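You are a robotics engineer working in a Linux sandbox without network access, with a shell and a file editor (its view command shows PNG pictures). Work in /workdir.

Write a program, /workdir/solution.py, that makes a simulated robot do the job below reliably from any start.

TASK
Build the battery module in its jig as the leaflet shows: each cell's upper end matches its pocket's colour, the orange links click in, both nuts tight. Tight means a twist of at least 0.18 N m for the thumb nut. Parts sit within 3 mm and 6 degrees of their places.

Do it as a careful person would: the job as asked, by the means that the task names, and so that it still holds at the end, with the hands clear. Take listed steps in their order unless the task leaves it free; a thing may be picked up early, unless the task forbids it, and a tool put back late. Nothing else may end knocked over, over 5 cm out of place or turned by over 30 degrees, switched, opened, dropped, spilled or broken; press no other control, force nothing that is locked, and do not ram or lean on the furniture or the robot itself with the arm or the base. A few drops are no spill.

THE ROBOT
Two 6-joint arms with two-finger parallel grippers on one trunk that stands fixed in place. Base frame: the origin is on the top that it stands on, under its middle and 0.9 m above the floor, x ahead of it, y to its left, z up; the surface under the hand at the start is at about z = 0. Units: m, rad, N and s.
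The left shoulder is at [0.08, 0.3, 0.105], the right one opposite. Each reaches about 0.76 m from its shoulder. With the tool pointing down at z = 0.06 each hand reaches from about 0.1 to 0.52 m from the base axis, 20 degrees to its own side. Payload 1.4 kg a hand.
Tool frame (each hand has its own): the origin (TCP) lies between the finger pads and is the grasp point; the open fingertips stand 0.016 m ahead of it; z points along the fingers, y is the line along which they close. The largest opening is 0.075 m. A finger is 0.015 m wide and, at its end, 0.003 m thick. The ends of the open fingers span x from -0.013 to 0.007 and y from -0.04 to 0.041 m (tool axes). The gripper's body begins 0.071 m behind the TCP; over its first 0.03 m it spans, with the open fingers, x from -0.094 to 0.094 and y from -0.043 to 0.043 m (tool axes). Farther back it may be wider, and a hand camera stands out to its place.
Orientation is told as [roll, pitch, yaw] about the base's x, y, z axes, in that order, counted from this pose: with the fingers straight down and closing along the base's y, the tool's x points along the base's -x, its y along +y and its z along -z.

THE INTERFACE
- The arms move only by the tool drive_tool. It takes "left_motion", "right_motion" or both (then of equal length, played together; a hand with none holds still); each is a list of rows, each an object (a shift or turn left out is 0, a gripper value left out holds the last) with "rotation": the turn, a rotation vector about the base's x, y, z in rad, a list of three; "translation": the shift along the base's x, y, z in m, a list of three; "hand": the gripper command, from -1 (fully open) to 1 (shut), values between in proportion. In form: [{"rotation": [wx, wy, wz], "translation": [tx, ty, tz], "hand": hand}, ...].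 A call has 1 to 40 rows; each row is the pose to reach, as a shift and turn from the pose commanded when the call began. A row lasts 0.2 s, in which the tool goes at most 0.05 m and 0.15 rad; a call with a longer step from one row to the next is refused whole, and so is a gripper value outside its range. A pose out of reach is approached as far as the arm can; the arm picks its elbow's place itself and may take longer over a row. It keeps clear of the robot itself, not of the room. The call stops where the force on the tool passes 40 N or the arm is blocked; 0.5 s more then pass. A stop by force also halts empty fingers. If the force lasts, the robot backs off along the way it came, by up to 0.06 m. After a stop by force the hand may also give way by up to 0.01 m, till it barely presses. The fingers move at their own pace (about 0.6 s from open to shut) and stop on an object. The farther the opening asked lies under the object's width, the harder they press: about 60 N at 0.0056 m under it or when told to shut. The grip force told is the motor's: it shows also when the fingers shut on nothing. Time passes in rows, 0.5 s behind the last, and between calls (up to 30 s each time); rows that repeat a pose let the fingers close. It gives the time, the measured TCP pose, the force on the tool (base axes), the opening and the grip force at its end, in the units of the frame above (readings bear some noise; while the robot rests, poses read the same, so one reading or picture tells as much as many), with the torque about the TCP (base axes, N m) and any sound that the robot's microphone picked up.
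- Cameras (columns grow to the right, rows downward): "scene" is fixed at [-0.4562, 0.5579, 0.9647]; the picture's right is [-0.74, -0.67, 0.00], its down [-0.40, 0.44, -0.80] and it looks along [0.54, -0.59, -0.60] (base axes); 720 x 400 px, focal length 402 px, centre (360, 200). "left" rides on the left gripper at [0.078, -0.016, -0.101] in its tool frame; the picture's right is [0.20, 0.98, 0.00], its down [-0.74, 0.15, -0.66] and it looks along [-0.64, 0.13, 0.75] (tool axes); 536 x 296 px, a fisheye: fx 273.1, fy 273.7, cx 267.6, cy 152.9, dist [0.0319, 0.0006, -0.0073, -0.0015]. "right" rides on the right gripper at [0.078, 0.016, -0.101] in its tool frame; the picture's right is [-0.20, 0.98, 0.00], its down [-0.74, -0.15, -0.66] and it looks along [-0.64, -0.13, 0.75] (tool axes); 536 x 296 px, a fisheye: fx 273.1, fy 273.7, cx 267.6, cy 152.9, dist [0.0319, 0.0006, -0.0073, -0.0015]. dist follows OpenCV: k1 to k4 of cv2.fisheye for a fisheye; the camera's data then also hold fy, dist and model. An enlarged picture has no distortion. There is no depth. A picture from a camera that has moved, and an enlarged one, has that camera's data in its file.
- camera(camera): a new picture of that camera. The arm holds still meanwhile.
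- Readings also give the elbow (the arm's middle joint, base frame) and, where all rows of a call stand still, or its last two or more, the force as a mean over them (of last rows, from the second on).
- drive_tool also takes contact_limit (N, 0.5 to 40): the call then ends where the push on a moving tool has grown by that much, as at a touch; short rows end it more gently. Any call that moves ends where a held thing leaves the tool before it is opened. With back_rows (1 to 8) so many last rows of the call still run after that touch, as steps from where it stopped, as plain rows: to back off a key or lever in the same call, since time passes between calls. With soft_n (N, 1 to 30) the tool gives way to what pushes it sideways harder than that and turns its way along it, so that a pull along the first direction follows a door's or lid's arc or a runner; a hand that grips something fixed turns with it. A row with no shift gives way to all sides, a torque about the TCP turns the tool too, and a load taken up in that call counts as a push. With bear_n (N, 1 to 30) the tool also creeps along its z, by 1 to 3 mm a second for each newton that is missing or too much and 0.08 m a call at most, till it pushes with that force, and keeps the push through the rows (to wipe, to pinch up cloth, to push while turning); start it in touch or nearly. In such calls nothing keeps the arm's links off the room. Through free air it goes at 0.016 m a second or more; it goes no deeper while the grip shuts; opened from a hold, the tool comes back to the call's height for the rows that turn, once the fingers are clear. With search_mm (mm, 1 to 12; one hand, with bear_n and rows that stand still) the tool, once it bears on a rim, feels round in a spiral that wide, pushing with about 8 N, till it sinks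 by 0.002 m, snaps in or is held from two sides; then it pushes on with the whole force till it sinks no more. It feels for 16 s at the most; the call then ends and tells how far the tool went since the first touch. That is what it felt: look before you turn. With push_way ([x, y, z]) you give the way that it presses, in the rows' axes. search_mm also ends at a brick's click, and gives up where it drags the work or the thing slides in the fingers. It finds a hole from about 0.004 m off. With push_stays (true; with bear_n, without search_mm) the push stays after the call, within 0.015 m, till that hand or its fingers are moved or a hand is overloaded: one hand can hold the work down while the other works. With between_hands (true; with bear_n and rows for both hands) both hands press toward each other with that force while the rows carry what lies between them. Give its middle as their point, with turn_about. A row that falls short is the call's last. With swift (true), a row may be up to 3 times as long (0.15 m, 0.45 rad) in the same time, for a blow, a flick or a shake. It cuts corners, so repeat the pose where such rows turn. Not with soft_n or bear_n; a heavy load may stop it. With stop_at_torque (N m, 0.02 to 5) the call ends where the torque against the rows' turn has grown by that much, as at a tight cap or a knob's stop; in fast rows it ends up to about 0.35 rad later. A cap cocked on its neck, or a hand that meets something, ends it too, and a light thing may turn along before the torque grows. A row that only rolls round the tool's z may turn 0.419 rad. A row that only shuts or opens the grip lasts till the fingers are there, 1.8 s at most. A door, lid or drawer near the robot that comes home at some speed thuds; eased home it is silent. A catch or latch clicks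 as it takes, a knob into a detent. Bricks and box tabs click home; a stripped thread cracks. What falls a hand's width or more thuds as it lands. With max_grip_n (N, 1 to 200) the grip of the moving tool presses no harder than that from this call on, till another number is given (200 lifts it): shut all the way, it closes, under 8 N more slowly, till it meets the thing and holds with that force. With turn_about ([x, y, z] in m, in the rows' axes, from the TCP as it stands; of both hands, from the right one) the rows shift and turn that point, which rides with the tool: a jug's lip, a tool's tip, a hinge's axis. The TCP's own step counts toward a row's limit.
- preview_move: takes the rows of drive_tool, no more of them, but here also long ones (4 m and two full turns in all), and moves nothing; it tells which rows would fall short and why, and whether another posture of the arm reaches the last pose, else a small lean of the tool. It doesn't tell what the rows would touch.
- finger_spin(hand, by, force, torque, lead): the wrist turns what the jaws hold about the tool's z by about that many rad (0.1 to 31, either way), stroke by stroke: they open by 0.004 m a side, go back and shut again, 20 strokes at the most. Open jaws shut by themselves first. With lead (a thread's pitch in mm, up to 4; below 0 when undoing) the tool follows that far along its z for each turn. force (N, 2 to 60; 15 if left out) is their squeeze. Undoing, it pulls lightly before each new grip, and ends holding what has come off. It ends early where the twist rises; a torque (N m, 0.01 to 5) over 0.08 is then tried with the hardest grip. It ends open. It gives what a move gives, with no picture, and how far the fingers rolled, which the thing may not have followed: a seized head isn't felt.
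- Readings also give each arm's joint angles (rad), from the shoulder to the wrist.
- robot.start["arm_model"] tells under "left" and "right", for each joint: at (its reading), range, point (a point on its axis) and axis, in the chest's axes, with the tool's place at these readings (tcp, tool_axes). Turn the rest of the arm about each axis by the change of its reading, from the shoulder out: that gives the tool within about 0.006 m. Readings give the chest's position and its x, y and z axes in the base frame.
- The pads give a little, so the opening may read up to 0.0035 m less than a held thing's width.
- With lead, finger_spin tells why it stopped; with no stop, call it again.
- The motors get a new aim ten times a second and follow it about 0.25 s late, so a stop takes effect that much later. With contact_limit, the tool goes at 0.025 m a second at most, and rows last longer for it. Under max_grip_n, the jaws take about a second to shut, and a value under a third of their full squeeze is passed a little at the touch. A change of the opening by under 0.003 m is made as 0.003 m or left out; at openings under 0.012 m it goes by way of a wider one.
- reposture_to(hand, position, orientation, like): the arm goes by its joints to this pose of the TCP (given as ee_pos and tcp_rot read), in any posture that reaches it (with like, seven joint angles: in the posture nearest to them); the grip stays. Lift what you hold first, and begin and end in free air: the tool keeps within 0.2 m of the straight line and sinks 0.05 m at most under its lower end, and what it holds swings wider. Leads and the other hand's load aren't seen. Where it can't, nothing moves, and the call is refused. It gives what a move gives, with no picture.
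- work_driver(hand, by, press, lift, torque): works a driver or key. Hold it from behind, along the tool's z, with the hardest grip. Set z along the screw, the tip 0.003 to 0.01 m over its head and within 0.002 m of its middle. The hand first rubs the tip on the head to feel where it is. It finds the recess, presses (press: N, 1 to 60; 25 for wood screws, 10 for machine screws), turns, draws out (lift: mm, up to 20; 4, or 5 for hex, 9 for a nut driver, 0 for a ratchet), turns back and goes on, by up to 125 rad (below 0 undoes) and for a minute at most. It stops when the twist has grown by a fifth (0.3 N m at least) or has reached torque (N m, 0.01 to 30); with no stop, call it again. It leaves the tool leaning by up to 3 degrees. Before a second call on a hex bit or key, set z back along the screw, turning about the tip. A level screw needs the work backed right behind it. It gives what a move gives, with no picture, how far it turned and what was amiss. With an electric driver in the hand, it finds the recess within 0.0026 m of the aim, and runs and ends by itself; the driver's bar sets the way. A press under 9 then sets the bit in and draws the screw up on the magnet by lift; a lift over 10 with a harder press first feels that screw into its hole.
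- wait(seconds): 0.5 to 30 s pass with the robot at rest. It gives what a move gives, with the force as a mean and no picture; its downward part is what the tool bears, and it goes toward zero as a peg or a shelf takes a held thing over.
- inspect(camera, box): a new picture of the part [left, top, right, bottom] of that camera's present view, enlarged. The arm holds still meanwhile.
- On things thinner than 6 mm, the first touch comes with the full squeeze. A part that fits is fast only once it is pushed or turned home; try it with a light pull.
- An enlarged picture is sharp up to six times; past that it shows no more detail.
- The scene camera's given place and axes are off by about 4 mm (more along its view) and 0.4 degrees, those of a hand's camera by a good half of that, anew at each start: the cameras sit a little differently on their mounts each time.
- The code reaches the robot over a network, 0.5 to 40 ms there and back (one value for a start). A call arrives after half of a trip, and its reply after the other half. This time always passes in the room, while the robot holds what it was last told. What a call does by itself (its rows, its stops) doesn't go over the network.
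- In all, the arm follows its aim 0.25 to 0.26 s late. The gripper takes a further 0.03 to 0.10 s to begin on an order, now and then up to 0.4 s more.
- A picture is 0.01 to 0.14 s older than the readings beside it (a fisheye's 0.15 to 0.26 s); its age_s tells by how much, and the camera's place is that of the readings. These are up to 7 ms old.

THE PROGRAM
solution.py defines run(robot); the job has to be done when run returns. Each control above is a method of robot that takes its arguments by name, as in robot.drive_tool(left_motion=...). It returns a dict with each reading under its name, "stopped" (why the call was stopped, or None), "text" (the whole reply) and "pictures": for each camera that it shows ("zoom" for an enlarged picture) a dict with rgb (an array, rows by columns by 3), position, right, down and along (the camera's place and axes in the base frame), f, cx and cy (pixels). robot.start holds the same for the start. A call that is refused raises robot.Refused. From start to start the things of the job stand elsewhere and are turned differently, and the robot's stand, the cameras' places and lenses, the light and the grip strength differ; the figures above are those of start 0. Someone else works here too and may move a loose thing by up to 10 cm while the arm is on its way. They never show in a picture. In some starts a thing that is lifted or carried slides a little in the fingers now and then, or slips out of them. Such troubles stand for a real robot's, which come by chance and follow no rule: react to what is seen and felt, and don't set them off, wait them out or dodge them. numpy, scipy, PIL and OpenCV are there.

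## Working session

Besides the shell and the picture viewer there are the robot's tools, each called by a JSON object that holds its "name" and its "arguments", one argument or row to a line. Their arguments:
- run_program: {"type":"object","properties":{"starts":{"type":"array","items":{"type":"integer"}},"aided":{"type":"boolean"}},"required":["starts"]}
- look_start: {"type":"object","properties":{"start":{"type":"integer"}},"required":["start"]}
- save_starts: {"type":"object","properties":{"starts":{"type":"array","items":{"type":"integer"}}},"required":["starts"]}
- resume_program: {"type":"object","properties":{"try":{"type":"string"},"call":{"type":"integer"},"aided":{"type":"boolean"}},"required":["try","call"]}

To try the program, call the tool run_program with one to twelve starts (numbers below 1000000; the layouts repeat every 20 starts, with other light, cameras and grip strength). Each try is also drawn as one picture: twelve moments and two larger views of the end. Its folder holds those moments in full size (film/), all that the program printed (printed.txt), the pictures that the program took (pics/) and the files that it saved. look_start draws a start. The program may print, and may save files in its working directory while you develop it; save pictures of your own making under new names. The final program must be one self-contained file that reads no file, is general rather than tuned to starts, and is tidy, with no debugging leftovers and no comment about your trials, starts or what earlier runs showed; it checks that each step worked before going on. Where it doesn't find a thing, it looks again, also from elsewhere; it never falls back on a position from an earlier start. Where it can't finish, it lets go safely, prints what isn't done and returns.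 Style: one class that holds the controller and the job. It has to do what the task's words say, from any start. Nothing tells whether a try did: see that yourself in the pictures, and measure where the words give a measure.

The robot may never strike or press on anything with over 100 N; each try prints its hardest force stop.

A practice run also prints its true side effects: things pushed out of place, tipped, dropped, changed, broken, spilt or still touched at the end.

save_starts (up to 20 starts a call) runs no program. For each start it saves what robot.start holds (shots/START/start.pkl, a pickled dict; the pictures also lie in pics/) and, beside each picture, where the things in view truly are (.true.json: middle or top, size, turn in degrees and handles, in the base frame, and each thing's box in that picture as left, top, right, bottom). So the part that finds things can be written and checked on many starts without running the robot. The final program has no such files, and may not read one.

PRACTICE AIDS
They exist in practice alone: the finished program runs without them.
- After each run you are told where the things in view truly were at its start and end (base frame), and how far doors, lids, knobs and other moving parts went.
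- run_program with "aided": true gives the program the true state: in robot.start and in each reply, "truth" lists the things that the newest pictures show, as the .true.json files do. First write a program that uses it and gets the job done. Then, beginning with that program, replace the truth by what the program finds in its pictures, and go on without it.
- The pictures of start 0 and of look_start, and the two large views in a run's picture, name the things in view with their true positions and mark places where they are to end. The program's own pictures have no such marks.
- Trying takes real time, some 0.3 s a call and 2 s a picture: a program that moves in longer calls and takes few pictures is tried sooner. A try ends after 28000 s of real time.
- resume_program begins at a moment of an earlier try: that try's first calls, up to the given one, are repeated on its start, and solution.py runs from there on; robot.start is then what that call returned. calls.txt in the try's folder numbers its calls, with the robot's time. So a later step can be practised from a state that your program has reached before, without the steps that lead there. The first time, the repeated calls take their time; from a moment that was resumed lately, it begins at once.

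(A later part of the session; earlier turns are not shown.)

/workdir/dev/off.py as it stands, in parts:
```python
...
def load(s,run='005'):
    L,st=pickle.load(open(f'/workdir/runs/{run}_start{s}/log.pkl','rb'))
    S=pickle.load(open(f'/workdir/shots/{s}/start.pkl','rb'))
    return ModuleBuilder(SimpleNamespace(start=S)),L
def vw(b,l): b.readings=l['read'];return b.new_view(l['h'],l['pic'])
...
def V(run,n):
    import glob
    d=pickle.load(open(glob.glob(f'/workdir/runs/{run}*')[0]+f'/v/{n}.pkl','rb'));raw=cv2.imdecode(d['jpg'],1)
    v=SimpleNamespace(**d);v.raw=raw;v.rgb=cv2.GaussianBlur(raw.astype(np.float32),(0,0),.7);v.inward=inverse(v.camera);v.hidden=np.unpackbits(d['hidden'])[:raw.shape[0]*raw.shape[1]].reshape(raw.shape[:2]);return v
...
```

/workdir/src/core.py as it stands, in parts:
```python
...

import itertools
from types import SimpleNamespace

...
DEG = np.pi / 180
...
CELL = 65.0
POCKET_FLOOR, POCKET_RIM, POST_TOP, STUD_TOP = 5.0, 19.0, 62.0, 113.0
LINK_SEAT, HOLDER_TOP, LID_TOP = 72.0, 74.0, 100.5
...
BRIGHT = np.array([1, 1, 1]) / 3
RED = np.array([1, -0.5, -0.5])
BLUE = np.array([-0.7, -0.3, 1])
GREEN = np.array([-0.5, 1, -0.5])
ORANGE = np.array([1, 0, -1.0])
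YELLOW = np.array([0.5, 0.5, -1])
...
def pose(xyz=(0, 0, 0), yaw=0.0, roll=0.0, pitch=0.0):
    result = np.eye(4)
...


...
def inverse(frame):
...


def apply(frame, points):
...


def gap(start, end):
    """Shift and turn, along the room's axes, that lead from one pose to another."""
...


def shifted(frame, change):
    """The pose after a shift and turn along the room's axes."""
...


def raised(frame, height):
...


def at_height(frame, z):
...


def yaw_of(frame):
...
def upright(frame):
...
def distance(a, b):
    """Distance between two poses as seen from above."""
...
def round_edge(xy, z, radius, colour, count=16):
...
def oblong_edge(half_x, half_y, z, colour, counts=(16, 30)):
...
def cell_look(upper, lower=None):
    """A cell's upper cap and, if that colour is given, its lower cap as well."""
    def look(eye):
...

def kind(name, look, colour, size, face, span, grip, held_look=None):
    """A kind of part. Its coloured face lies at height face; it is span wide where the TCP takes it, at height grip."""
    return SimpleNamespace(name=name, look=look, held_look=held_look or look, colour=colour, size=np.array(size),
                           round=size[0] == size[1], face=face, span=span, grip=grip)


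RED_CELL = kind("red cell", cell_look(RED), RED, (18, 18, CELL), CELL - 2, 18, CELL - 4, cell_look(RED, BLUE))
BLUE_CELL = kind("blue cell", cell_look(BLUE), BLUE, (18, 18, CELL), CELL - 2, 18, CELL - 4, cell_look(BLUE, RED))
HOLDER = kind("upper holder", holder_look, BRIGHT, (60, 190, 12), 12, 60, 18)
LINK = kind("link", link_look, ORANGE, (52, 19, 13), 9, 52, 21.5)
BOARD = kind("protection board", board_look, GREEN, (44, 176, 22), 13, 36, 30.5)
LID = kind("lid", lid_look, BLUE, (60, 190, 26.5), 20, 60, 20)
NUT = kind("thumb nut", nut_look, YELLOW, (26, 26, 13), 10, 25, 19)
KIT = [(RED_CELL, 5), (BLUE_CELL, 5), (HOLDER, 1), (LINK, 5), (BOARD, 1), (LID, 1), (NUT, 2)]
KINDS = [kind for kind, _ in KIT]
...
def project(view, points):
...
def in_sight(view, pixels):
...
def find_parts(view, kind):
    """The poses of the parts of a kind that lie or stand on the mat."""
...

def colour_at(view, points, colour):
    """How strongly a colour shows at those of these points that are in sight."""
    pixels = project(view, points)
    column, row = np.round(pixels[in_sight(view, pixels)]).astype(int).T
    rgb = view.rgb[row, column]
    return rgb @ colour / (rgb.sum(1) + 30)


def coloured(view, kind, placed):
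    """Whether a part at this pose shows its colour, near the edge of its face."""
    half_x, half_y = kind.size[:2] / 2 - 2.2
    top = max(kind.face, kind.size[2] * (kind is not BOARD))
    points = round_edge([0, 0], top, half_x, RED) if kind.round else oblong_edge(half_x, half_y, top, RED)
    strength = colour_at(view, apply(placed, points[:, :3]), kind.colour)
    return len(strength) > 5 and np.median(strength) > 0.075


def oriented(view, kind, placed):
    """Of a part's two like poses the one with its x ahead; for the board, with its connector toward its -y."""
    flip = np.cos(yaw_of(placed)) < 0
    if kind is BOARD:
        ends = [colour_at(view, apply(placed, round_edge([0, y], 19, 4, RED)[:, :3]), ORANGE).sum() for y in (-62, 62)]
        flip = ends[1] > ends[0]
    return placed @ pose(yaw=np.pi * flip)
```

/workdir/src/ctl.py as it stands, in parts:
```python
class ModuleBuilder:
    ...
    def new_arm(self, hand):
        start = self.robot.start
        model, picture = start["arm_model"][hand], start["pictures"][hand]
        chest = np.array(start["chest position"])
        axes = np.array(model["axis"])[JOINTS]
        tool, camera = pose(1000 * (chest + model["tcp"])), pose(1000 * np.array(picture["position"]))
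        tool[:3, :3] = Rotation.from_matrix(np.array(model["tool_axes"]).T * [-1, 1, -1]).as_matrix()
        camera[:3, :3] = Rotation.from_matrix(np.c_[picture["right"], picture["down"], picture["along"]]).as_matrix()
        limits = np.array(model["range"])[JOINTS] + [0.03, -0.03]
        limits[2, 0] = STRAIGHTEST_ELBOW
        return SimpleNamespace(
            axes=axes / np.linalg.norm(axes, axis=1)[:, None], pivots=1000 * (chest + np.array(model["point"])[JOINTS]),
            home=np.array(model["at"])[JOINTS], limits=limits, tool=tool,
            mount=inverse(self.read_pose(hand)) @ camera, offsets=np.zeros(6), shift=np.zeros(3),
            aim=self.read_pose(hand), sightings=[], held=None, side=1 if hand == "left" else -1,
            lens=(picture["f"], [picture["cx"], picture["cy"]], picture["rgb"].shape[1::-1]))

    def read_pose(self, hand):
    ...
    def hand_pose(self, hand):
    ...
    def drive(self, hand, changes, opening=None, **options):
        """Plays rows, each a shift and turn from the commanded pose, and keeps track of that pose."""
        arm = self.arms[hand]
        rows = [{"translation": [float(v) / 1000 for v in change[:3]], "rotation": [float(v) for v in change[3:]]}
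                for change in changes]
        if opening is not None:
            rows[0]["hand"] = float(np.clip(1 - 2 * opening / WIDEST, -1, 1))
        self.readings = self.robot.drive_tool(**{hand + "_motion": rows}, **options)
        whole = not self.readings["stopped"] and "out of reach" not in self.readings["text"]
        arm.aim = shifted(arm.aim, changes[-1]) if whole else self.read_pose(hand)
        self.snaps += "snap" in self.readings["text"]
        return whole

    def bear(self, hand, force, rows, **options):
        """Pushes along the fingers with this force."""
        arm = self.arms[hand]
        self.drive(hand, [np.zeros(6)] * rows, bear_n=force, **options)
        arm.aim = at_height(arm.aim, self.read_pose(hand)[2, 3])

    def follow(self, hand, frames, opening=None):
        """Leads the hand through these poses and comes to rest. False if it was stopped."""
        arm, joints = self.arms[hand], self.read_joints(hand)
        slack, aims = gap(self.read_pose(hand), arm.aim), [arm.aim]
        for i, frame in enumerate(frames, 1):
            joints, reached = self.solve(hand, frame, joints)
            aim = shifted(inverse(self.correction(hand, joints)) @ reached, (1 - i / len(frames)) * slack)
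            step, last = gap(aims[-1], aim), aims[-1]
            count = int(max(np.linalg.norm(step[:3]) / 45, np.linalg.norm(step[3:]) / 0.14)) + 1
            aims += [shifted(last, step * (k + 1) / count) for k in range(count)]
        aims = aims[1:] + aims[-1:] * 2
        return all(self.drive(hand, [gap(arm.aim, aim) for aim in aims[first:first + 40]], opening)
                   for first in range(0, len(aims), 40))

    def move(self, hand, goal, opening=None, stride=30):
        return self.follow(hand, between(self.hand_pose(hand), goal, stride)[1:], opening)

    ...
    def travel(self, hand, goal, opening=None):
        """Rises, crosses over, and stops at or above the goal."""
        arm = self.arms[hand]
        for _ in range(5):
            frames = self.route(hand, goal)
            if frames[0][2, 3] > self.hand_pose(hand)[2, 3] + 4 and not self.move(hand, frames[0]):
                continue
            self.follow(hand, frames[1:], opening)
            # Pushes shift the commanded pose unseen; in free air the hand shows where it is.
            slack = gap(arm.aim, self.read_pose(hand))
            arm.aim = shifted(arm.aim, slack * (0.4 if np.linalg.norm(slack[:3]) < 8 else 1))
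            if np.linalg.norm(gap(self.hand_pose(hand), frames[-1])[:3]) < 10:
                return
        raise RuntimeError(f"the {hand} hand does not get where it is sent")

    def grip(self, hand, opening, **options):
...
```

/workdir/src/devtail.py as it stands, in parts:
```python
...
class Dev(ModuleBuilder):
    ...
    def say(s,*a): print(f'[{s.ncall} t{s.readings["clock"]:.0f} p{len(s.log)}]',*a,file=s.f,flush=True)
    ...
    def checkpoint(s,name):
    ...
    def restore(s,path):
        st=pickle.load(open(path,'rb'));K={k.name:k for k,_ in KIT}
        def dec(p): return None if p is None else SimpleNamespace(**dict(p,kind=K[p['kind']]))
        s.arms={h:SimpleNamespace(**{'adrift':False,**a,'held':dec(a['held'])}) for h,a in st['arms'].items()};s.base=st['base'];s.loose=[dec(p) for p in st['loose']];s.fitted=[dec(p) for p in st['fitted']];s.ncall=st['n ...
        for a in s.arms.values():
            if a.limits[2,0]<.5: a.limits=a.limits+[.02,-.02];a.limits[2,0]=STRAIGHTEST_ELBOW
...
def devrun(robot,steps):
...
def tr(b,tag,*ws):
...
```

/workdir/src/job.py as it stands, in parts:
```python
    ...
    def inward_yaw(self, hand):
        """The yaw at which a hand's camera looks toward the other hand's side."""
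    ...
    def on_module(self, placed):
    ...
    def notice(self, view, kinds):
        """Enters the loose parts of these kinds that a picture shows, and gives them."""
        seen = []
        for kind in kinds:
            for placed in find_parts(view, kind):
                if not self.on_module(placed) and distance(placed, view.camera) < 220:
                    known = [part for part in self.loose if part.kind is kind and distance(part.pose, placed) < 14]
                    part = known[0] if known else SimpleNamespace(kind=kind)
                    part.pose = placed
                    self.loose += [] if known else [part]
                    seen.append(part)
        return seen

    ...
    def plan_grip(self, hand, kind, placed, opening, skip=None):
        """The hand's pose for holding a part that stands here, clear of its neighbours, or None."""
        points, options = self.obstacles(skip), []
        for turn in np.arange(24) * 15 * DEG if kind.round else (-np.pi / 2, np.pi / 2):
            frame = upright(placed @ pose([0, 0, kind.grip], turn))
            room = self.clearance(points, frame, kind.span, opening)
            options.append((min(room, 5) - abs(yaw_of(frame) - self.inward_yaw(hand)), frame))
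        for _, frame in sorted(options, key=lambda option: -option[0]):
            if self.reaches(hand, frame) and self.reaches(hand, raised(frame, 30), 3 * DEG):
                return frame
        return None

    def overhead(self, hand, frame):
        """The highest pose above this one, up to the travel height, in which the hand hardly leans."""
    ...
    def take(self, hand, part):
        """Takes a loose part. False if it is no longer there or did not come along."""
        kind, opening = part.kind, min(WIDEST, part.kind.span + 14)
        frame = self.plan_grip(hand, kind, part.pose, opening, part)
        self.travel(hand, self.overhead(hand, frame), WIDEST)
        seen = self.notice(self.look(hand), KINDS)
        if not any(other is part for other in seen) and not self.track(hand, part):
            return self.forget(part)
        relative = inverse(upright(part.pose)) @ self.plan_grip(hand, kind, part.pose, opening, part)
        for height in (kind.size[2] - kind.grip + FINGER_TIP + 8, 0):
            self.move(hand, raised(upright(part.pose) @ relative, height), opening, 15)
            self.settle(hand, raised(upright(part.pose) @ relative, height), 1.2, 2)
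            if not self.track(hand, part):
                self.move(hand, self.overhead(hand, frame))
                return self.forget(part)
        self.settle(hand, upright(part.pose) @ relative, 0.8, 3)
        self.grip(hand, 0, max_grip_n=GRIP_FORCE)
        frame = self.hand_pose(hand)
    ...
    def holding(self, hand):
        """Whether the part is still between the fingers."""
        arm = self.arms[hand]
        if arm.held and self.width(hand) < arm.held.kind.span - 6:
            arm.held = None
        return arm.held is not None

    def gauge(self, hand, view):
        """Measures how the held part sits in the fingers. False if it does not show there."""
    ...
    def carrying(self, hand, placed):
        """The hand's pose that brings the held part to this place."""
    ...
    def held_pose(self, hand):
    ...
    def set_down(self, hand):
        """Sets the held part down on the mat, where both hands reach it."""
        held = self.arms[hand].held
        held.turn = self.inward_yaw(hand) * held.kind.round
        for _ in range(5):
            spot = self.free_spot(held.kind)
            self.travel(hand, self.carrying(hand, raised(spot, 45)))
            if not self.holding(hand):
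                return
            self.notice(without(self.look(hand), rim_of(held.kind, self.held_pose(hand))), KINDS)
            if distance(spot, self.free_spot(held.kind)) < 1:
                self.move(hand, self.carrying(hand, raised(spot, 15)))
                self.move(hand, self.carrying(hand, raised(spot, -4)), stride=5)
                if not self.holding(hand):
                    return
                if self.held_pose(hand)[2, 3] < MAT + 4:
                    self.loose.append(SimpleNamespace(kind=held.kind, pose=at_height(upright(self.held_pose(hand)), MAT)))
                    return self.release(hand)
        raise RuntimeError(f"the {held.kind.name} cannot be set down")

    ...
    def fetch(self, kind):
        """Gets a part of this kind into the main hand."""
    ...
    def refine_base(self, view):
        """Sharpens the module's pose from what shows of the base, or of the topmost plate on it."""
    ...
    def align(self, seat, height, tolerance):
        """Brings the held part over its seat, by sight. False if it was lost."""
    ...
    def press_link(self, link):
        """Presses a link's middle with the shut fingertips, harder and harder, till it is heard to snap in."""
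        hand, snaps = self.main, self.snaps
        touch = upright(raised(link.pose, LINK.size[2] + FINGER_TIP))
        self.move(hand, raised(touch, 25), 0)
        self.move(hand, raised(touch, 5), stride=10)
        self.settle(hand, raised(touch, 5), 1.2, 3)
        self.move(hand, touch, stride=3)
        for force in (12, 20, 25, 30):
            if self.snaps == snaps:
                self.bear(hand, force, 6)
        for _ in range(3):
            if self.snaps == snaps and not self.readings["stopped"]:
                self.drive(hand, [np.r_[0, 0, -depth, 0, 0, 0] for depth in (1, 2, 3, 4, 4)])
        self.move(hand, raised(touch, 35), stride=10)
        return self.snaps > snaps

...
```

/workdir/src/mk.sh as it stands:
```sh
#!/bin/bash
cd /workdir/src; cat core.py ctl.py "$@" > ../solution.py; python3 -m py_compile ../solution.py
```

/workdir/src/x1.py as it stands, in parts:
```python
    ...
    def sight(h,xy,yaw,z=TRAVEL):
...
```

View /workdir/start0/pics/000_scene.png

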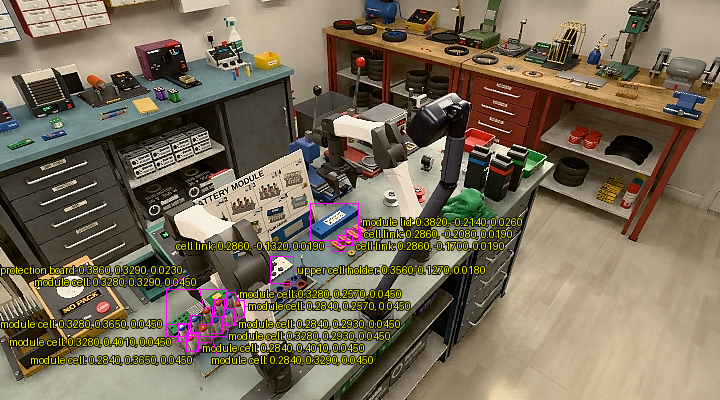

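```bash
cd /workdir; cat > /tmp/h.py <<'E'
exec(open('/workdir/dev/off.py').read())
import glob,collections
def hue(view,kind,placed):
    half_x, half_y = kind.size[:2] / 2 - 2.2
    top = max(kind.face, kind.size[2] * (kind is not BOARD))
    points = round_edge([0, 0], top, half_x, RED) if kind.round else oblong_edge(half_x, half_y, top, RED)
    px=project(view,apply(placed,points[:,:3]));c,r=np.round(px[in_sight(view,px)]).astype(int).T
    rgb=np.median(view.rgb[r,c],0);h=cv2.cvtColor(rgb[None,None].astype(np.float32)/255,cv2.COLOR_RGB2HSV)[0,0]
    return (h[0]+60)%360-60,h[1],h[2]
D=collections.defaultdict(list)
for s in (1,2,3,4,5,6,7,9,10,12):
    b,L=load(s)
    for l in L:
        v=vw(b,l)
        for k in KINDS:
            for p in find_parts(v,k):
                D[k.name].append((s,*p[:2,3],*hue(v,k,p)))
for k,x in D.items():
    x=np.array(x);print(k,len(x))
    for s in np.unique(x[:,0]):
        y=x[x[:,0]==s];print('  ',int(s),len(y),'hue',np.percentile(y[:,3],[0,50,100]).round(0),'sat',np.percentile(y[:,4],[0,50,100]),'val',np.percentile(y[:,5],[0,50,100]))
for n in (5,14):
    v=V('016',n)
    for k in KINDS:
        for p in find_parts(v,k): print(n,k.name,p[:3,3],hue(v,k,p))
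E
time python3 /tmp/h.py
```

```text
red cell 351
   1 35 hue [ 0.  5. 46.] sat [0.44 0.78 0.96] val [0.57 0.78 0.88]
   2 44 hue [ 3.  5. 45.] sat [0.31 0.75 0.95] val [0.64 0.95 1.  ]
   3 34 hue [ 1.  4. 50.] sat [0.42 0.73 0.96] val [0.71 0.87 1.  ]
   4 27 hue [-3.  5. 44.] sat [0.5  0.79 0.96] val [0.25 0.73 0.85]
   5 28 hue [ 5.  7. 46.] sat [0.56 0.84 0.97] val [0.29 0.8  0.95]
   6 35 hue [-1.  3. 43.] sat [0.37 0.68 0.94] val [0.65 0.89 1.  ]
   7 40 hue [ 2.  5. 40.] sat [0.34 0.79 0.96] val [0.62 0.92 1.  ]
   9 34 hue [ 3.  5. 43.] sat [0.46 0.78 0.96] val [0.67 0.91 1.  ]
   10 36 hue [ 4.  7. 42.] sat [0.41 0.86 0.98] val [0.32 0.68 0.82]
   12 38 hue [ 1.  4. 40.] sat [0.38 0.76 0.95] val [0.83 0.97 1.  ]
link 435
   1 54 hue [15. 22. 25.] sat [0.44 0.65 0.87] val [0.74 0.86 0.94]
   2 37 hue [18. 22. 26.] sat [0.47 0.65 0.84] val [0.74 0.9  1.  ]
   3 34 hue [18. 23. 28.] sat [0.47 0.68 0.89] val [0.73 0.99 1.  ]
   4 55 hue [19. 23. 27.] sat [0.57 0.71 0.91] val [0.73 0.93 1.  ]
   5 45 hue [19. 25. 56.] sat [0.24 0.75 0.91] val [0.27 0.91 0.98]
   6 54 hue [15. 20. 25.] sat [0.4  0.58 0.86] val [0.84 0.95 1.  ]
   7 36 hue [15. 19. 23.] sat [0.38 0.63 0.86] val [0.86 0.99 1.  ]
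   9 35 hue [16. 20. 22.] sat [0.36 0.53 0.79] val [0.97 0.99 1.  ]
   10 36 hue [17. 23. 26.] sat [0.57 0.8  0.93] val [0.72 0.92 1.  ]
   12 49 hue [17. 20. 24.] sat [0.49 0.66 0.89] val [0.86 0.99 1.  ]
thumb nut 207
   1 22 hue [ 8. 43. 45.] sat [0.42 0.56 0.76] val [0.56 0.82 0.95]
   2 19 hue [ 1. 43. 46.] sat [0.41 0.52 0.77] val [0.23 0.93 0.99]
   3 21 hue [ 3. 45. 59.] sat [0.28 0.55 0.78] val [0.71 0.96 1.  ]
   4 22 hue [ 0. 43. 47.] sat [0.3  0.63 0.82] val [0.31 0.83 1.  ]
   5 22 hue [ 8. 44. 46.] sat [0.36 0.62 0.83] val [0.57 0.86 1.  ]
   6 23 hue [ 4. 41. 45.] sat [0.35 0.5  0.75] val [0.64 0.91 1.  ]
   7 20 hue [ 5. 38. 42.] sat [0.34 0.61 0.82] val [0.59 0.98 1.  ]
   9 15 hue [ 8. 43. 49.] sat [0.4  0.71 0.83] val [0.59 0.84 1.  ]
   10 20 hue [ 9. 41. 46.] sat [0.35 0.69 0.86] val [0.51 0.77 1.  ]
   12 23 hue [ 3. 40. 45.] sat [0.38 0.55 0.83] val [0.3  0.98 1.  ]
blue cell 280
   1 30 hue [212. 215. 227.] sat [0.59 0.83 0.96] val [0.25 0.75 0.86]
   2 32 hue [211. 215. 220.] sat [0.58 0.77 0.95] val [0.71 0.85 0.97]
   3 28 hue [212. 216. 220.] sat [0.37 0.8  0.97] val [0.63 0.83 0.95]
   4 22 hue [212. 214. 218.] sat [0.68 0.86 0.98] val [0.6  0.75 0.83]
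   5 21 hue [210. 214. 219.] sat [0.41 0.82 0.97] val [0.54 0.68 0.82]
   6 29 hue [213. 218. 223.] sat [0.52 0.73 0.95] val [0.74 0.89 0.96]
   7 30 hue [211. 214. 222.] sat [0.36 0.85 0.96] val [0.73 0.91 1.  ]
   9 29 hue [211. 214. 220.] sat [0.4  0.81 0.92] val [0.37 0.86 0.94]
   10 27 hue [211. 213. 221.] sat [0.49 0.88 0.98] val [0.44 0.62 0.78]
   12 32 hue [212. 217. 229.] sat [0.4  0.77 0.95] val [0.32 0.9  1.  ]
protection board 9
   1 1 hue [145. 145. 145.] sat [0.71 0.71 0.71] val [0.51 0.51 0.51]
   2 2 hue [133. 137. 141.] sat [0.42 0.55 0.68] val [0.56 0.56 0.57]
   7 2 hue [135. 138. 140.] sat [0.57 0.63 0.69] val [0.48 0.54 0.59]
   9 2 hue [135. 136. 137.] sat [0.56 0.61 0.67] val [0.54 0.57 0.61]
   10 1 hue [140. 140. 140.] sat [0.73 0.73 0.73] val [0.4 0.4 0.4]
   12 1 hue [140. 140. 140.] sat [0.66 0.66 0.66] val [0.54 0.54 0.54]
upper holder 97
   1 13 hue [59. 68. 78.] sat [0.02 0.03 0.05] val [0.83 0.87 0.94]
   2 9 hue [37. 58. 63.] sat [0.01 0.07 0.11] val [0.98 1.   1.  ]
   3 7 hue [ 69.  77. 104.] sat [0.02 0.03 0.04] val [0.89 0.95 1.  ]
   4 3 hue [81. 82. 83.] sat [0.05 0.05 0.05] val [0.88 0.89 0.89]
   5 13 hue [40. 43. 76.] sat [0.08 0.13 0.14] val [0.79 0.92 0.99]
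   6 10 hue [31. 35. 71.] sat [0.01 0.02 0.03] val [0.92 0.97 1.  ]
   7 8 hue [54. 61. 63.] sat [0.02 0.04 0.05] val [0.89 1.   1.  ]
   9 11 hue [47. 52. 60.] sat [0.02 0.08 0.12] val [0.88 0.96 1.  ]
   10 12 hue [39. 60. 73.] sat [0.06 0.08 0.16] val [0.73 0.82 0.93]
   12 11 hue [27. 39. 59.] sat [0.   0.06 0.09] val [0.96 1.   1.  ]
lid 35
   1 3 hue [211. 211. 212.] sat [0.63 0.69 0.7 ] val [0.62 0.66 0.73]
   2 3 hue [212. 212. 214.] sat [0.61 0.65 0.72] val [0.64 0.71 0.77]
   3 2 hue [213. 213. 213.] sat [0.59 0.66 0.73] val [0.73 0.79 0.86]
   4 4 hue [211. 212. 213.] sat [0.62 0.71 0.79] val [0.64 0.67 0.75]
   5 4 hue [206. 210. 212.] sat [0.57 0.58 0.72] val [0.59 0.61 0.7 ]
   6 3 hue [213. 214. 216.] sat [0.55 0.6  0.65] val [0.79 0.81 0.84]
   7 4 hue [211. 213. 215.] sat [0.49 0.55 0.7 ] val [0.65 0.72 0.81]
   9 2 hue [210. 211. 211.] sat [0.59 0.61 0.64] val [0.77 0.78 0.78]
   10 4 hue [204. 211. 213.] sat [0.51 0.58 0.69] val [0.55 0.62 0.68]
   12 6 hue [212. 213. 215.] sat [0.54 0.6  0.63] val [0.66 0.76 0.82]
5 link [239.24 -72.13  12.56] (np.float32(26.51036), np.float32(0.9495462), np.float32(0.9178851))
5 thumb nut [ 207.37 -137.88   11.45] (np.float32(40.475845), np.float32(0.74625367), np.float32(0.94069755))
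14 link [299.67 -43.29  12.96] (np.float32(25.850594), np.float32(0.91016114), np.float32(0.96327233))
real	1m30.863s
user	1m30.692s
sys	0m2.937s
```

```bash
cd /workdir; sed -n '141,$p' runs/016_start2/dev.txt | grep -v "fit gauge [0-9]* 0\.[0-4]" | sed -E 's/ +/ /g; s/\[ /[/g; s/ \]/]/g; s/ w [0-9.]+ [0-9.]+//' | cut -c1-170 | awk 'NR<12 || NR>72'; python3 -c "
import pickle;S=pickle.load(open('shots/2/start.pkl','rb'));print(S['arm_model']['left']['range'])"
```

```text
[658 t846 p18] l 6 [243.1 182.4 114.6] [-0.4 0.1 0.6] slack [-1. 1.6 32.2] [0.4 -0.1 -0.1] F [-0.3, 1.9, -0.7] 
[658 t846 p18] << press_link True
[658 t846 p18] << insert_link True
[658 t846 p18] CHECKPOINT link56
[658 t846 p18] >> study_module
[659 t847 p18] l 4 [244.2 181.6 123.3] [-0.5 -0. 0.5] slack [-1.3 1. 31.7] [0.1 0.1 0.1] F [0.3, 0.0, -0.7] 
[660 t851 p18] l 16 [243.9 127.1 118.9] [-0.2 -0. -89.5] slack [-1.9 1.2 29.9] [0. -0.2 -0.3] F [0.4, 0.3, 0.8] 
[661 t852 p18] l 3 [243.8 127.7 131.5] [-0.2 0.1 -89.5] slack [0. -0.6 2.3] [-0.1 -0.1 0.] F [0.7, 1.2, -0.7] 
[662 t853 p18] l 4 [243.6 128.1 147.2] [-0.1 -0.2 -89.8] slack [-1.5 -0. 1.6] [0.2 -0.1 0.] F [0.8, -0.9, 0.7] 
[663 t854 p18] l 3 [243.2 127.8 147.2] [-0.1 -0.2 -89.9] slack [-1.1 0.4 1.6] [0.2 -0. 0.1] F [0.8, -0.3, 1.2] 
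[664 t854 p19] fit refine_base 63 0.93 d [-0.9 -0.6 0.2] [-0.1 0. -0.3]
[710 t911 p31] r 6 [330.1 -19.9 48.7] [0.1 -0.4 50.2] slack [0.2 0.3 -1.5] [-0.1 -0.2 -0.3] F [0.1, 0.9, -0.2] 
[711 t913 p31] r 7 [330.4 -19. 32.5] [0.1 -0.6 50.2] slack [-0.1 -0.6 -4.3] [-0.2 -0. -0.3] F [0.7, 0.0, 1.7] 
[712 t914 p31] r 2 [328.5 -18.9 32.2] [0.3 -0.6 50.2] slack [1.8 -0.8 -4.1] [-0.4 -0.3 -0.3] F [-0.5, 0.1, 1.6] 
[713 t915 p31] r 6 [328.1 -18.7 57.6] [0.5 -0.2 50.3] slack [0.4 -0.2 4.6] [0.2 -0.3 -0.1] F [0.0, -0.5, 0.0] 
[713 t915 p31] << set_down 
[714 t917 p31] r 4 [327.6 -18.9 107.1] [0.5 -0.6 50.5] slack [0.5 0.1 -1.3] [-0.3 0.3 -0.1] F [-0.6, -1.4, -0.1] 
[715 t920 p31] r 15 [251.3 -299. 169.2] [0.2 0.1 44.9] slack [-1.4 -1. -1.2] [-0.1 -0.3 0.1] F [0.0, 0.6, 1.3] 
[715 t920 p31] << relay 
[715 t920 p31] >> take left lid
[716 t924 p31] l 16 [335.4 -25.3 134.2] [2.3 -0.6 -129.5] slack [-5.4 5.9 -2.8] [1.6 1.1 -0.3] F [-1.6, 3.3, -1.5] 
[717 t924 p32] noticed red(246,-129,-0) red(246,-93,-0) lid(329,-22,1)
[718 t926 p32] l 7 [323.5 -15.8 62.4] [-2.1 0.6 -130.2] slack [5.3 -6. 1.7] [-1.8 -1.2 0.3] F [1.2, -0.9, 0.5] 
[719 t927 p32] l 2 [327.9 -21.6 60.4] [-0.4 0.3 -130.2] slack [6.2 -6.1 4.3] [-2.3 -1.3 0.6] F [0.5, -0.3, -0.4] 
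[720 t928 p32] l 2 [328.5 -21.8 62.8] [0.1 -0.2 -129.7] slack [6.5 -6. 4.8] [-2. -1.4 0.5] F [-0.3, -0.3, -0.1] 
[721 t928 p33] fit track 133 0.86 d [1.8 -0.5 0.1] [-0.1 0.1 0.3]
[722 t930 p33] l 4 [325.1 -17.1 35.3] [-1.6 0.6 -129.8] slack [5.7 -5.1 -1.2] [-1.4 -0.8 0.2] F [3.0, -4.0, 0.5] 
[723 t930 p33] l 2 [329.4 -22.2 30.9] [-0.3 -0.1 -129.8] slack [6.9 -5.1 1.] [-1.5 -1.1 0.5] F [-0.9, 0.8, 0.2] 
[724 t931 p33] l 2 [330.5 -23.6 33.5] [-0. 0.2 -129.6] slack [7. -3.7 1.] [-1.7 -1.1 0.5] F [3.2, -3.2, 0.1] 
[725 t931 p34] fit track 130 0.88 d [-1.2 -0.5 -0.5] [-0. -0. -0.1]
[726 t932 p34] l 2 [330.3 -21.4 31.4] [-0.3 0.3 -129.5] slack [6.2 -5.1 2.8] [-2.1 -1.1 0.3] F [1.8, -1.7, 0.1] 
[727 t933 p34] l 2 [329.8 -21.9 31.1] [-0.2 -0.1 -129.5] slack [5.9 -6. 4.7] [-2.1 -1.3 0.1] F [-0.3, 0.7, -0.5] 
[728 t934 p34] l 2 [329.8 -22.9 32.4] [0. -0.1 -129.9] slack [5.6 -5.8 5.3] [-2.1 -1.4 0.3] F [-0.3, 1.7, -1.0] 
[729 t936 p34] l 2 [330.1 -22.7 34.2] [0.1 -0.3 -129.9] slack [5.3 -6. 3.5] [-1.9 -1.4 0.3] F [2.3, -5.1, 0.8] {'max_grip_n': 30} 
[730 t938 p34] l 6 [324.7 -15.9 60.6] [-2.3 0.3 -129.9] slack [5.4 -6.9 4.3] [-1.7 -1.5 0.1] F [-0.9, 0.6, -0.4] 
[730 t938 p34] << take True
[730 t938 p34] >> thread_plate
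[731 t940 p34] l 7 [330.7 -25.8 156.9] [5.1 -3.3 -128.] slack [0.1 1.1 7.3] [-0.2 -0.5 0.4] F [-0.8, -0.1, -2.3] 
[732 t942 p34] l 12 [233. 135. 158.7] [-2.2 1. -91.] slack [7.5 -7. 4.5] [-0.9 -2.2 0.7] F [-0.3, 0.1, -0.8] 
[733 t944 p34] l 3 [240.8 128.7 162.7] [0.1 -0. -90.2] slack [-0.3 -0.7 -0.1] [0.2 -0. -0.2] F [-0.4, 1.5, -0.9] 
[734 t945 p34] l 3 [241.7 127. 160.5] [0.2 -0.2 -90.] slack [-1.2 0.9 -1.5] [0.3 0.1 -0.3] F [0.0, -0.6, -0.2] 
[735 t945 p35] fit gauge 116 0.86 d [0.1 0.5 0.6] [-0. -0.3 0.]
[736 t946 p35] l 3 [241.9 126.9 150.5] [-0.1 -0.2 -90.1] slack [-1.3 0.5 -1.1] [0.3 0.2 -0.3] F [0.8, -0.5, 0.2] 
[737 t947 p35] l 2 [240.9 127.5 149.8] [-0.5 0.1 -90.5] slack [-1.6 0.4 -1.4] [0.3 -0.1 -0.2] F [-0.7, 0.3, -0.7] 
[738 t947 p36] fit gauge 115 0.85 d [0. 0. -0.] [0. -0.1 0.]
[739 t949 p36] l 8 [242.8 125.8 139.8] [-0.3 0.1 -90.2] slack [-2.2 1.6 -0.3] [0.1 -0. -0.2] F [1.0, -0.8, -0.2] 
[740 t949 p37] fit gauge 112 0.83 d [0. 0. 0.] [-0. -0.1 0.]
[741 t951 p37] l 6 [242.8 125.9 121.8] [-0.2 -0. -90.1] slack [-2.2 1.3 -2.4] [0.2 0.1 -0.3] F [0.3, -0.3, -0.4] 
[742 t953 p37] l 9 [242. 126.1 106.7] [-0.3 -0.1 -90.1] slack [-1.4 1.1 -3.3] [0.3 0. -0.3] F [0.2, -1.1, 1.8] 
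[743 t953 p38] fit gauge 108 0.8 d [-0. 0. 0.] [0. 0.1 -0.]
[744 t954 p38] l 2 [242.3 126.4 106.4] [-0.3 -0. -90.] slack [-1.7 0.8 -3.] [0.2 0. -0.4] F [-1.5, 0.8, -0.3] 
[745 t956 p38] l 6 [243.6 124.7 138.2] [-0.2 -0.3 -89.8] slack [-1.3 1.8 -1.9] [0.3 0.2 -0.2] F [1.3, -0.9, 1.0] 
[745 t956 p38] << thread_plate True
[745 t956 p38] CHECKPOINT lid
[745 t956 p38] >> study_module
[746 t957 p38] l 3 [244.9 123.5 151.] [0.1 -0.6 -89.6] slack [-1.4 1.2 -1.2] [0.2 0.2 -0.2] F [-0.6, 1.2, -0.9] 
[747 t959 p38] l 3 [243.3 126. 151.1] [0.1 -0.1 -90.] slack [-2.7 1.2 -1.3] [0.1 0.1 -0.2] F [-1.3, 0.6, -2.3] 
[748 t960 p38] l 3 [241.6 126.2 150.8] [0.2 -0.1 -90.2] slack [-1. 1. -1.] [0.1 0.2 -0.] F [1.4, -1.2, 0.8] 
[749 t960 p39] fit refine_base 107 0.82 d [1. -1.4 -0.6] [-0.1 0. 0.2]
[749 t960 p39] << study_module 
[749 t960 p39] TRUTH end module cell [0.272, 0.156, 0.05] -74.0 0 [0.017, 0.082]
[749 t960 p39] TRUTH end module cell [0.273, 0.072, 0.05] -118.0 180 [0.017, 0.082]
[749 t960 p39] TRUTH end module cell [0.239, 0.156, 0.05] -92.0 180 [0.017, 0.082]
[749 t960 p39] TRUTH end module cell [0.239, 0.072, 0.05] -90.0 0 [0.017, 0.082]
[749 t960 p39] TRUTH end module cell [0.273, 0.184, 0.05] -88.0 180 [0.017, 0.082]
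[749 t960 p39] TRUTH end module cell [0.24, 0.183, 0.05] -91.0 0 [0.017, 0.082]
[749 t960 p39] TRUTH end upper cell holder [0.257, 0.128, 0.08] -90.0 0 [0.074, 0.086]
[749 t960 p39] TRUTH end protection board [0.256, 0.127, 0.097] -90.0 0 [0.086, 0.108]
[749 t960 p39] TRUTH end module lid [0.257, 0.126, 0.1] -90.0 0 [0.086, 0.113]
[749 t960 p39] TRUTH end cell link [0.257, 0.128, 0.089] -88.0 0 [0.083, 0.096]
[749 t960 p39] TRUTH end cell link [0.257, 0.072, 0.089] -90.0 0 [0.083, 0.096]
[749 t960 p39] TRUTH end cell link [0.257, 0.1, 0.089] -90.0 0 [0.083, 0.096]
[749 t960 p39] TRUTH end cell link [0.257, 0.156, 0.089] -91.0 0 [0.083, 0.096]
[749 t960 p39] TRUTH end cell link [0.257, 0.184, 0.089] -89.0 0 [0.083, 0.096]
[[-2.58309, 3.01942], [-1.53589, 2.05949], [0.0, 0.0], [0.03491, 3.05433], [-1.53589, 1.53589], [0.03491, 3.10669], [-2.05949, 2.05949]]
```

```bash
cd /workdir; cat > /tmp/h.py <<'E'
exec(open('/workdir/dev/off.py').read())
for n in (8,17,39):
    v=V('016',n);r=v.read;print(n,r['left_joint angles'],r['left_tcp_rot'],r['left_ee_pos'],[ (k,x) for k,x in r.items() if 'allow' in k])
S=pickle.load(open('shots/2/start.pkl','rb'));m=S['arm_model']['left'];print(m)
st=pickle.load(open('runs/016_start2/ck_lid.pkl','rb'))
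print([(p['kind'],p['pose'][:3,3].round()) for p in st['loose']])
F,M=pickle.load(open('runs/016_start2/fits.pkl','rb'))
for i in range(166,174): print(i+548,M[i][0],M[i][4])
E
python3 /tmp/h.py
```

```text
8 [0.487, -0.253, 0.0, 2.007, 1.319, 1.55, 2.018] [-0.052, 0.049, 1.527] [0.2527, 0.1492, 0.1372] [("left joints allow a turn about the tool's z of", [4.363, 0.0])]
17 [0.723, -0.103, 0.0, 1.878, 1.306, 1.552, -0.878] [0.035, -0.054, -1.601] [0.2542, 0.1698, 0.1344] [("left joints allow a turn about the tool's z of", [1.047, -3.142])]Traceback (most recent call last):
  File "/tmp/h.py", line 3, in <module>
    v=V('016',n);r=v.read;print(n,r['left_joint angles'],r['left_tcp_rot'],r['left_ee_pos'],[ (k,x) for k,x in r.items() if 'allow' in k])
  File "<string>", line 22, in V
FileNotFoundError: [Errno 2] No such file or directory: '/workdir/runs/016_start2/v/39.pkl'
```

```bash
cd /workdir; cat > /tmp/h.py <<'E'
exec(open('/workdir/dev/off.py').read())
S=pickle.load(open('shots/2/start.pkl','rb'));m=S['arm_model']['left'];print(m)
st=pickle.load(open('runs/016_start2/ck_lid.pkl','rb'))
print([(p['kind'],p['pose'][:3,3].round()) for p in st['loose']])
F,M=pickle.load(open('runs/016_start2/fits.pkl','rb'))
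for i in range(len(M)):
    if M[i][0]=='left' and M[i][3][1,3]<-10 and M[i][3][0,3]>310: print(M[i][3][:3,3],M[i][4])
E
python3 /tmp/h.py
```

```text
{'at': [0.00855, 0.08168, 0.00017, 1.77727, 1.2877, 1.568, 0.00698], 'range': [[-2.58309, 3.01942], [-1.53589, 2.05949], [0.0, 0.0], [0.03491, 3.05433], [-1.53589, 1.53589], [0.03491, 3.10669], [-2.05949, 2.05949]], 'point': [[0.06, 0.3, -0.0409], [0.08, 0.2998, 0.0], [0.08, 0.2998, 0.0], [0.1015, 0.2996, 0.2632], [0.3535, 0.2975, 0.2511], [0.3926, 0.2972, 0.1769], [0.3529, 0.2974, 0.1418]], 'axis': [[0.0, 0.0, -1.0], [0.0085, 1.0, 0.0], [0.0, 0.0, 0.0], [0.0085, 1.0, 0.0], [0.0085, 1.0, 0.0], [1.0, -0.0085, -0.005], [0.0051, 0.0027, 1.0]], 'slides': [False, False, False, False, False, False, False], 'tcp': [0.3083, 0.2971, 0.011], 'tool_axes': [[-1.0, 0.0015, 0.0051], [0.0015, 1.0, -0.0027], [-0.0051, -0.0027, -1.0]]}
[('thumb nut', array([ 210., -183.,   12.])), ('thumb nut', array([ 210., -135.,   12.])), ('red cell', array([ 228., -111.,   12.])), ('red cell', array([246., -93.,  12.])), ('red cell', array([ 246., -129.,   12.])), ('red cell', array([ 241., -168.,   12.])), ('blue cell', array([ 524., -194.,   12.]))]
[343.3 -40.9 138.7] [ 0.97  0.66  0.89  1.49  1.55 -1.32]
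[331.5 -31.8  65.5] [ 0.98  0.64  1.21  1.26  1.55 -1.33]
[335.9 -37.7  64. ] [ 0.98  0.64  1.21  1.23  1.56 -1.33]
[336.5 -37.9  66.6] [ 0.98  0.63  1.22  1.22  1.55 -1.32]
[333.1 -33.3  38.5] [ 0.98  0.65  1.3   1.15  1.55 -1.32]
[337.5 -38.4  34.6] [ 0.97  0.66  1.3   1.12  1.55 -1.32]
[338.6 -39.8  37.2] [ 0.98  0.66  1.29  1.12  1.56 -1.32]
[338.4 -37.6  35. ] [ 0.97  0.66  1.3   1.12  1.56 -1.32]
[337.9 -38.   34.8] [ 0.97  0.66  1.3   1.11  1.55 -1.32]
[337.9 -39.1  36.2] [ 0.97  0.66  1.3   1.11  1.55 -1.33]
[338.2 -38.9  38. ] [ 0.97  0.65  1.3   1.12  1.55 -1.33]
[332.7 -31.9  63.7] [ 0.97  0.65  1.2   1.26  1.55 -1.33]
[338.6 -41.4 162.4] [ 0.97  0.61  0.87  1.49  1.53 -1.3 ]
```

```bash
cd /workdir/src; python3 - <<'E'
import re
def sub(f,a,b,n=1):
    s=open(f).read();assert s.count(a)==n,(f,a,s.count(a));open(f,'w').write(s.replace(a,b))
sub('core.py','''def kind(name, look, colour, size, face, span, grip, held_look=None):
    """A kind of part. Its coloured face lies at height face; it is span wide where the TCP takes it, at height grip."""
    return SimpleNamespace(name=name, look=look, held_look=held_look or look, colour=colour, size=np.array(size),
                           round=size[0] == size[1], face=face, span=span, grip=grip)


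RED_CELL = kind("red cell", cell_look(RED), RED, (18, 18, CELL), CELL - 2, 18, CELL - 4, cell_look(RED, BLUE))
BLUE_CELL = kind("blue cell", cell_look(BLUE), BLUE, (18, 18, CELL), CELL - 2, 18, CELL - 4, cell_look(BLUE, RED))
HOLDER = kind("upper holder", holder_look, BRIGHT, (60, 190, 12), 12, 60, 18)
LINK = kind("link", link_look, ORANGE, (52, 19, 13), 9, 52, 21.5)
BOARD = kind("protection board", board_look, GREEN, (44, 176, 22), 13, 36, 30.5)
LID = kind("lid", lid_look, BLUE, (60, 190, 26.5), 20, 60, 20)
NUT = kind("thumb nut", nut_look, YELLOW, (26, 26, 13), 10, 25, 19)
''','''def kind(name, look, colour, hues, size, face, span, grip, held_look=None):
    """A kind of part. Its coloured face lies at height face; it is span wide where the TCP takes it, at height grip."""
    return SimpleNamespace(name=name, look=look, held_look=held_look or look, colour=colour, hues=hues,
                           size=np.array(size), round=size[0] == size[1], face=face, span=span, grip=grip)


RED_CELL = kind("red cell", cell_look(RED), RED, (-25, 14), (18, 18, CELL), CELL - 2, 18, CELL - 4, cell_look(RED, BLUE))
BLUE_CELL = kind("blue cell", cell_look(BLUE), BLUE, (190, 245), (18, 18, CELL), CELL - 2, 18, CELL - 4, cell_look(BLUE, RED))
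HOLDER = kind("upper holder", holder_look, BRIGHT, None, (60, 190, 12), 12, 60, 18)
LINK = kind("link", link_look, ORANGE, (11, 40), (52, 19, 13), 9, 52, 21.5)
BOARD = kind("protection board", board_look, GREEN, (100, 180), (44, 176, 22), 13, 34, 30.5)
LID = kind("lid", lid_look, BLUE, (190, 245), (60, 190, 26.5), 20, 60, 20)
NUT = kind("thumb nut", nut_look, YELLOW, (31, 68), (26, 26, 13), 10, 25, 20)
''')
sub('core.py','''def colour_at(view, points, colour):
    """How strongly a colour shows at those of these points that are in sight."""
    pixels = project(view, points)
    column, row = np.round(pixels[in_sight(view, pixels)]).astype(int).T
    rgb = view.rgb[row, column]
    return rgb @ colour / (rgb.sum(1) + 30)
''','''def colours_at(view, points):
    """The colours at those of these points that are in sight."""
    pixels = project(view, points)
    column, row = np.round(pixels[in_sight(view, pixels)]).astype(int).T
    return view.rgb[row, column]
''')
sub('core.py','''    strength = colour_at(view, apply(placed, points[:, :3]), kind.colour)
    return len(strength) > 5 and np.median(strength) > 0.075
''','''    colours = colours_at(view, apply(placed, points[:, :3]))
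    if len(colours) < 6:
        return False
    hue, saturation, _ = colorsys.rgb_to_hsv(*np.median(colours, axis=0))
    if kind.hues is None:
        return saturation < 0.28
    return saturation > 0.22 and kind.hues[0] < (360 * hue + 60) % 360 - 60 < kind.hues[1]
''')
sub('core.py','''        ends = [colour_at(view, apply(placed, round_edge([0, y], 19, 4, RED)[:, :3]), ORANGE).sum() for y in (-62, 62)]
''','''        ends = [(colours_at(view, apply(placed, round_edge([0, y], 19, 4, RED)[:, :3])) @ ORANGE).sum() for y in (-62, 62)]
''')
sub('core.py','import itertools\n','import colorsys\nimport itertools\n')
sub('ctl.py','aim=self.read_pose(hand), sightings','aim=self.read_pose(hand), rests=1, sightings')
sub('ctl.py','''        arm.aim = shifted(arm.aim, changes[-1]) if whole else self.read_pose(hand)
        self.snaps += "snap" in self.readings["text"]
        return whole

    def bear(self, hand, force, rows, **options):
        """Pushes along the fingers with this force."""
        arm = self.arms[hand]
        self.drive(hand, [np.zeros(6)] * rows, bear_n=force, **options)
        arm.aim = at_height(arm.aim, self.read_pose(hand)[2, 3])
''','''        arm.aim = shifted(arm.aim, changes[-1])
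        if not whole:
            self.reset_aim(hand)
        self.snaps += "snap" in self.readings["text"]
        return whole

    def reset_aim(self, hand):
        """Takes the pose as read for the commanded one, after a stop or a push has shifted that unseen."""
        self.arms[hand].aim, self.arms[hand].rests = self.read_pose(hand), 0

    def refine_aim(self, hand):
        """In free air the hand comes to rest, on average, where it is commanded."""
        arm = self.arms[hand]
        slack = gap(arm.aim, self.read_pose(hand))
        arm.rests = 1 if np.linalg.norm(slack[:3]) > 11 else min(arm.rests + 1, 8)
        arm.aim = shifted(arm.aim, slack / arm.rests)

    def withdraw(self, hand, goal):
        """Goes from a push to a pose in free air."""
        for _ in range(4):
            self.move(hand, goal, stride=10)
            self.reset_aim(hand)
            if self.hand_pose(hand)[2, 3] > goal[2, 3] - 5:
                return
        raise RuntimeError(f"the {hand} hand does not come clear")
''')
sub('ctl.py','''        arm = self.arms[hand]
        for _ in range(5):
            frames = self.route''','''        for _ in range(5):
            frames = self.route''')
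sub('ctl.py','''            # Pushes shift the commanded pose unseen; in free air the hand shows where it is.
            slack = gap(arm.aim, self.read_pose(hand))
            arm.aim = shifted(arm.aim, slack * (0.4 if np.linalg.norm(slack[:3]) < 8 else 1))
''','''            self.refine_aim(hand)
''')
sub('job.py','''                self.bear(hand, force, 6)
''','''                self.drive(hand, [np.zeros(6)] * 6, bear_n=force)
''')
sub('job.py','''        self.move(hand, raised(touch, 35), stride=10)
''','''        self.withdraw(hand, raised(touch, 35))
''')
sub('job.py','''                if not self.on_module(placed) and distance(placed, view.camera) < 220:''','''                if (not self.on_module(placed) and distance(placed, view.camera) < 220
                        and abs(placed[0, 3] - self.base[0, 3]) < 210):''')
sub('job.py','''            options.append((min(room, 5) - abs(yaw_of(frame) - self.inward_yaw(hand)), frame))''','''            options.append((min(room, 5) - abs(yaw_of(frame) - self.inward_yaw(hand)) * (1 if kind.round else 4), frame))''')
sub('job.py','''        relative = inverse(upright(part.pose)) @ self.plan_grip(hand, kind, part.pose, opening, part)
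''','''        frame = self.plan_grip(hand, kind, part.pose, opening, part)
        if frame is None:
            return False
        if abs(gap(self.hand_pose(hand), frame)[5]) > 0.3:
            self.move(hand, self.overhead(hand, frame))
        relative = inverse(upright(part.pose)) @ frame
''')
sub('devtail.py',"{'adrift':False,","{'rests':1,")
E
cat > x3.py <<'E'
RESUME='016_start2/ck_lid.pkl'
def run(robot):
    def steps(b):
        b.loose=[p for p in b.loose if p.kind is NUT]
        h='left'
        b.fetch(NUT);b.checkpoint('nut')
        seat=pose([0,82,LID_TOP]);tip=at_height(seat,STUD_TOP)
        b.arms[h].held.turn=-45*DEG
        b.travel(h,b.carrying(h,raised(b.base@tip,12)))
        b.align(tip,12,1.5);tr(b,'12','nut','lid')
        b.align(tip,3,.6);tr(b,'3','nut','lid');b.say('held',b.held_pose(h)[:3,3],(b.base@tip)[:3,3]);b.checkpoint('above')
        for d in (-2,-5,-8):
            b.move(h,b.carrying(h,raised(b.base@tip,d)),stride=2)
            v=b.look(h);b.gauge(h,v);b.refine_base(v);tr(b,d,'nut','lid');b.say('held',b.held_pose(h)[:3,3],(b.base@tip)[:3,3])
        b.checkpoint('on')
    devrun(robot,steps)
E
./mk.sh job.py devtail.py x3.py
```

```text
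(no output)
```

{"name": "resume_program", "arguments": {
  "try": "016_start2",
  "call": 745,
  "aided": true
}}

```text
start 2: the program ran to its end; ended at 986 s after 28 calls; force stops 0; side effects: module nut is still touched; picture: runs/017_start2/film.png
truly, at the start (base frame, m): module cell middle [0.284, 0.401, 0.045], turned -90.0 degrees; module cell middle [0.284, 0.329, 0.045], turned -90.0 degrees; module cell middle [0.284, 0.365, 0.045], turned -90.0 degrees; module cell middle [0.284, 0.293, 0.045], turned -90.0 degrees; module cell middle [0.284, 0.257, 0.045], turned -90.0 degrees; module cell middle [0.328, 0.401, 0.045], turned -90.0 degrees; module cell middle [0.328, 0.329, 0.045], turned -90.0 degrees; module cell middle [0.328, 0.365, 0.045], turned -90.0 degrees; module cell middle [0.328, 0.293, 0.045], turned -90.0 degrees; module cell middle [0.328, 0.257, 0.045], turned -90.0 degrees; upper cell holder middle [0.356, 0.127, 0.018], turned -90.0 degrees; protection board middle [0.386, 0.329, 0.023], turned -90.0 degrees; module lid middle [0.382, -0.214, 0.026], turned -90.0 degrees; cell link middle [0.286, -0.132, 0.019], turned -90.0 degrees; cell link middle [0.286, -0.17, 0.019], turned -90.0 degrees; cell link middle [0.286, -0.208, 0.019], turned -90.0 degrees
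truly, at the end (base frame, m): module cell middle [0.272, 0.156, 0.049], turned -74.0 degrees; module cell middle [0.273, 0.072, 0.05], turned -118.0 degrees; module cell middle [0.24, 0.155, 0.05], turned -92.0 degrees; module cell middle [0.239, 0.072, 0.05], turned -90.0 degrees; module cell middle [0.273, 0.184, 0.049], turned -88.0 degrees; module cell middle [0.24, 0.183, 0.05], turned -91.0 degrees; module cell middle [0.239, 0.127, 0.05], turned -87.0 degrees; module cell middle [0.24, 0.099, 0.05], turned 2.0 degrees; upper cell holder middle [0.257, 0.128, 0.08], turned -90.0 degrees; protection board middle [0.256, 0.127, 0.097], turned -90.0 degrees; module lid middle [0.257, 0.126, 0.1], turned -90.0 degrees; cell link middle [0.257, 0.128, 0.089], turned -88.0 degrees; cell link middle [0.257, 0.072, 0.089], turned -90.0 degrees; cell link middle [0.257, 0.1, 0.089], turned -90.0 degrees; cell link middle [0.257, 0.156, 0.089], turned -91.0 degrees; cell link middle [0.257, 0.184, 0.089], turned -89.0 degrees
cpu 1 pics 8
```

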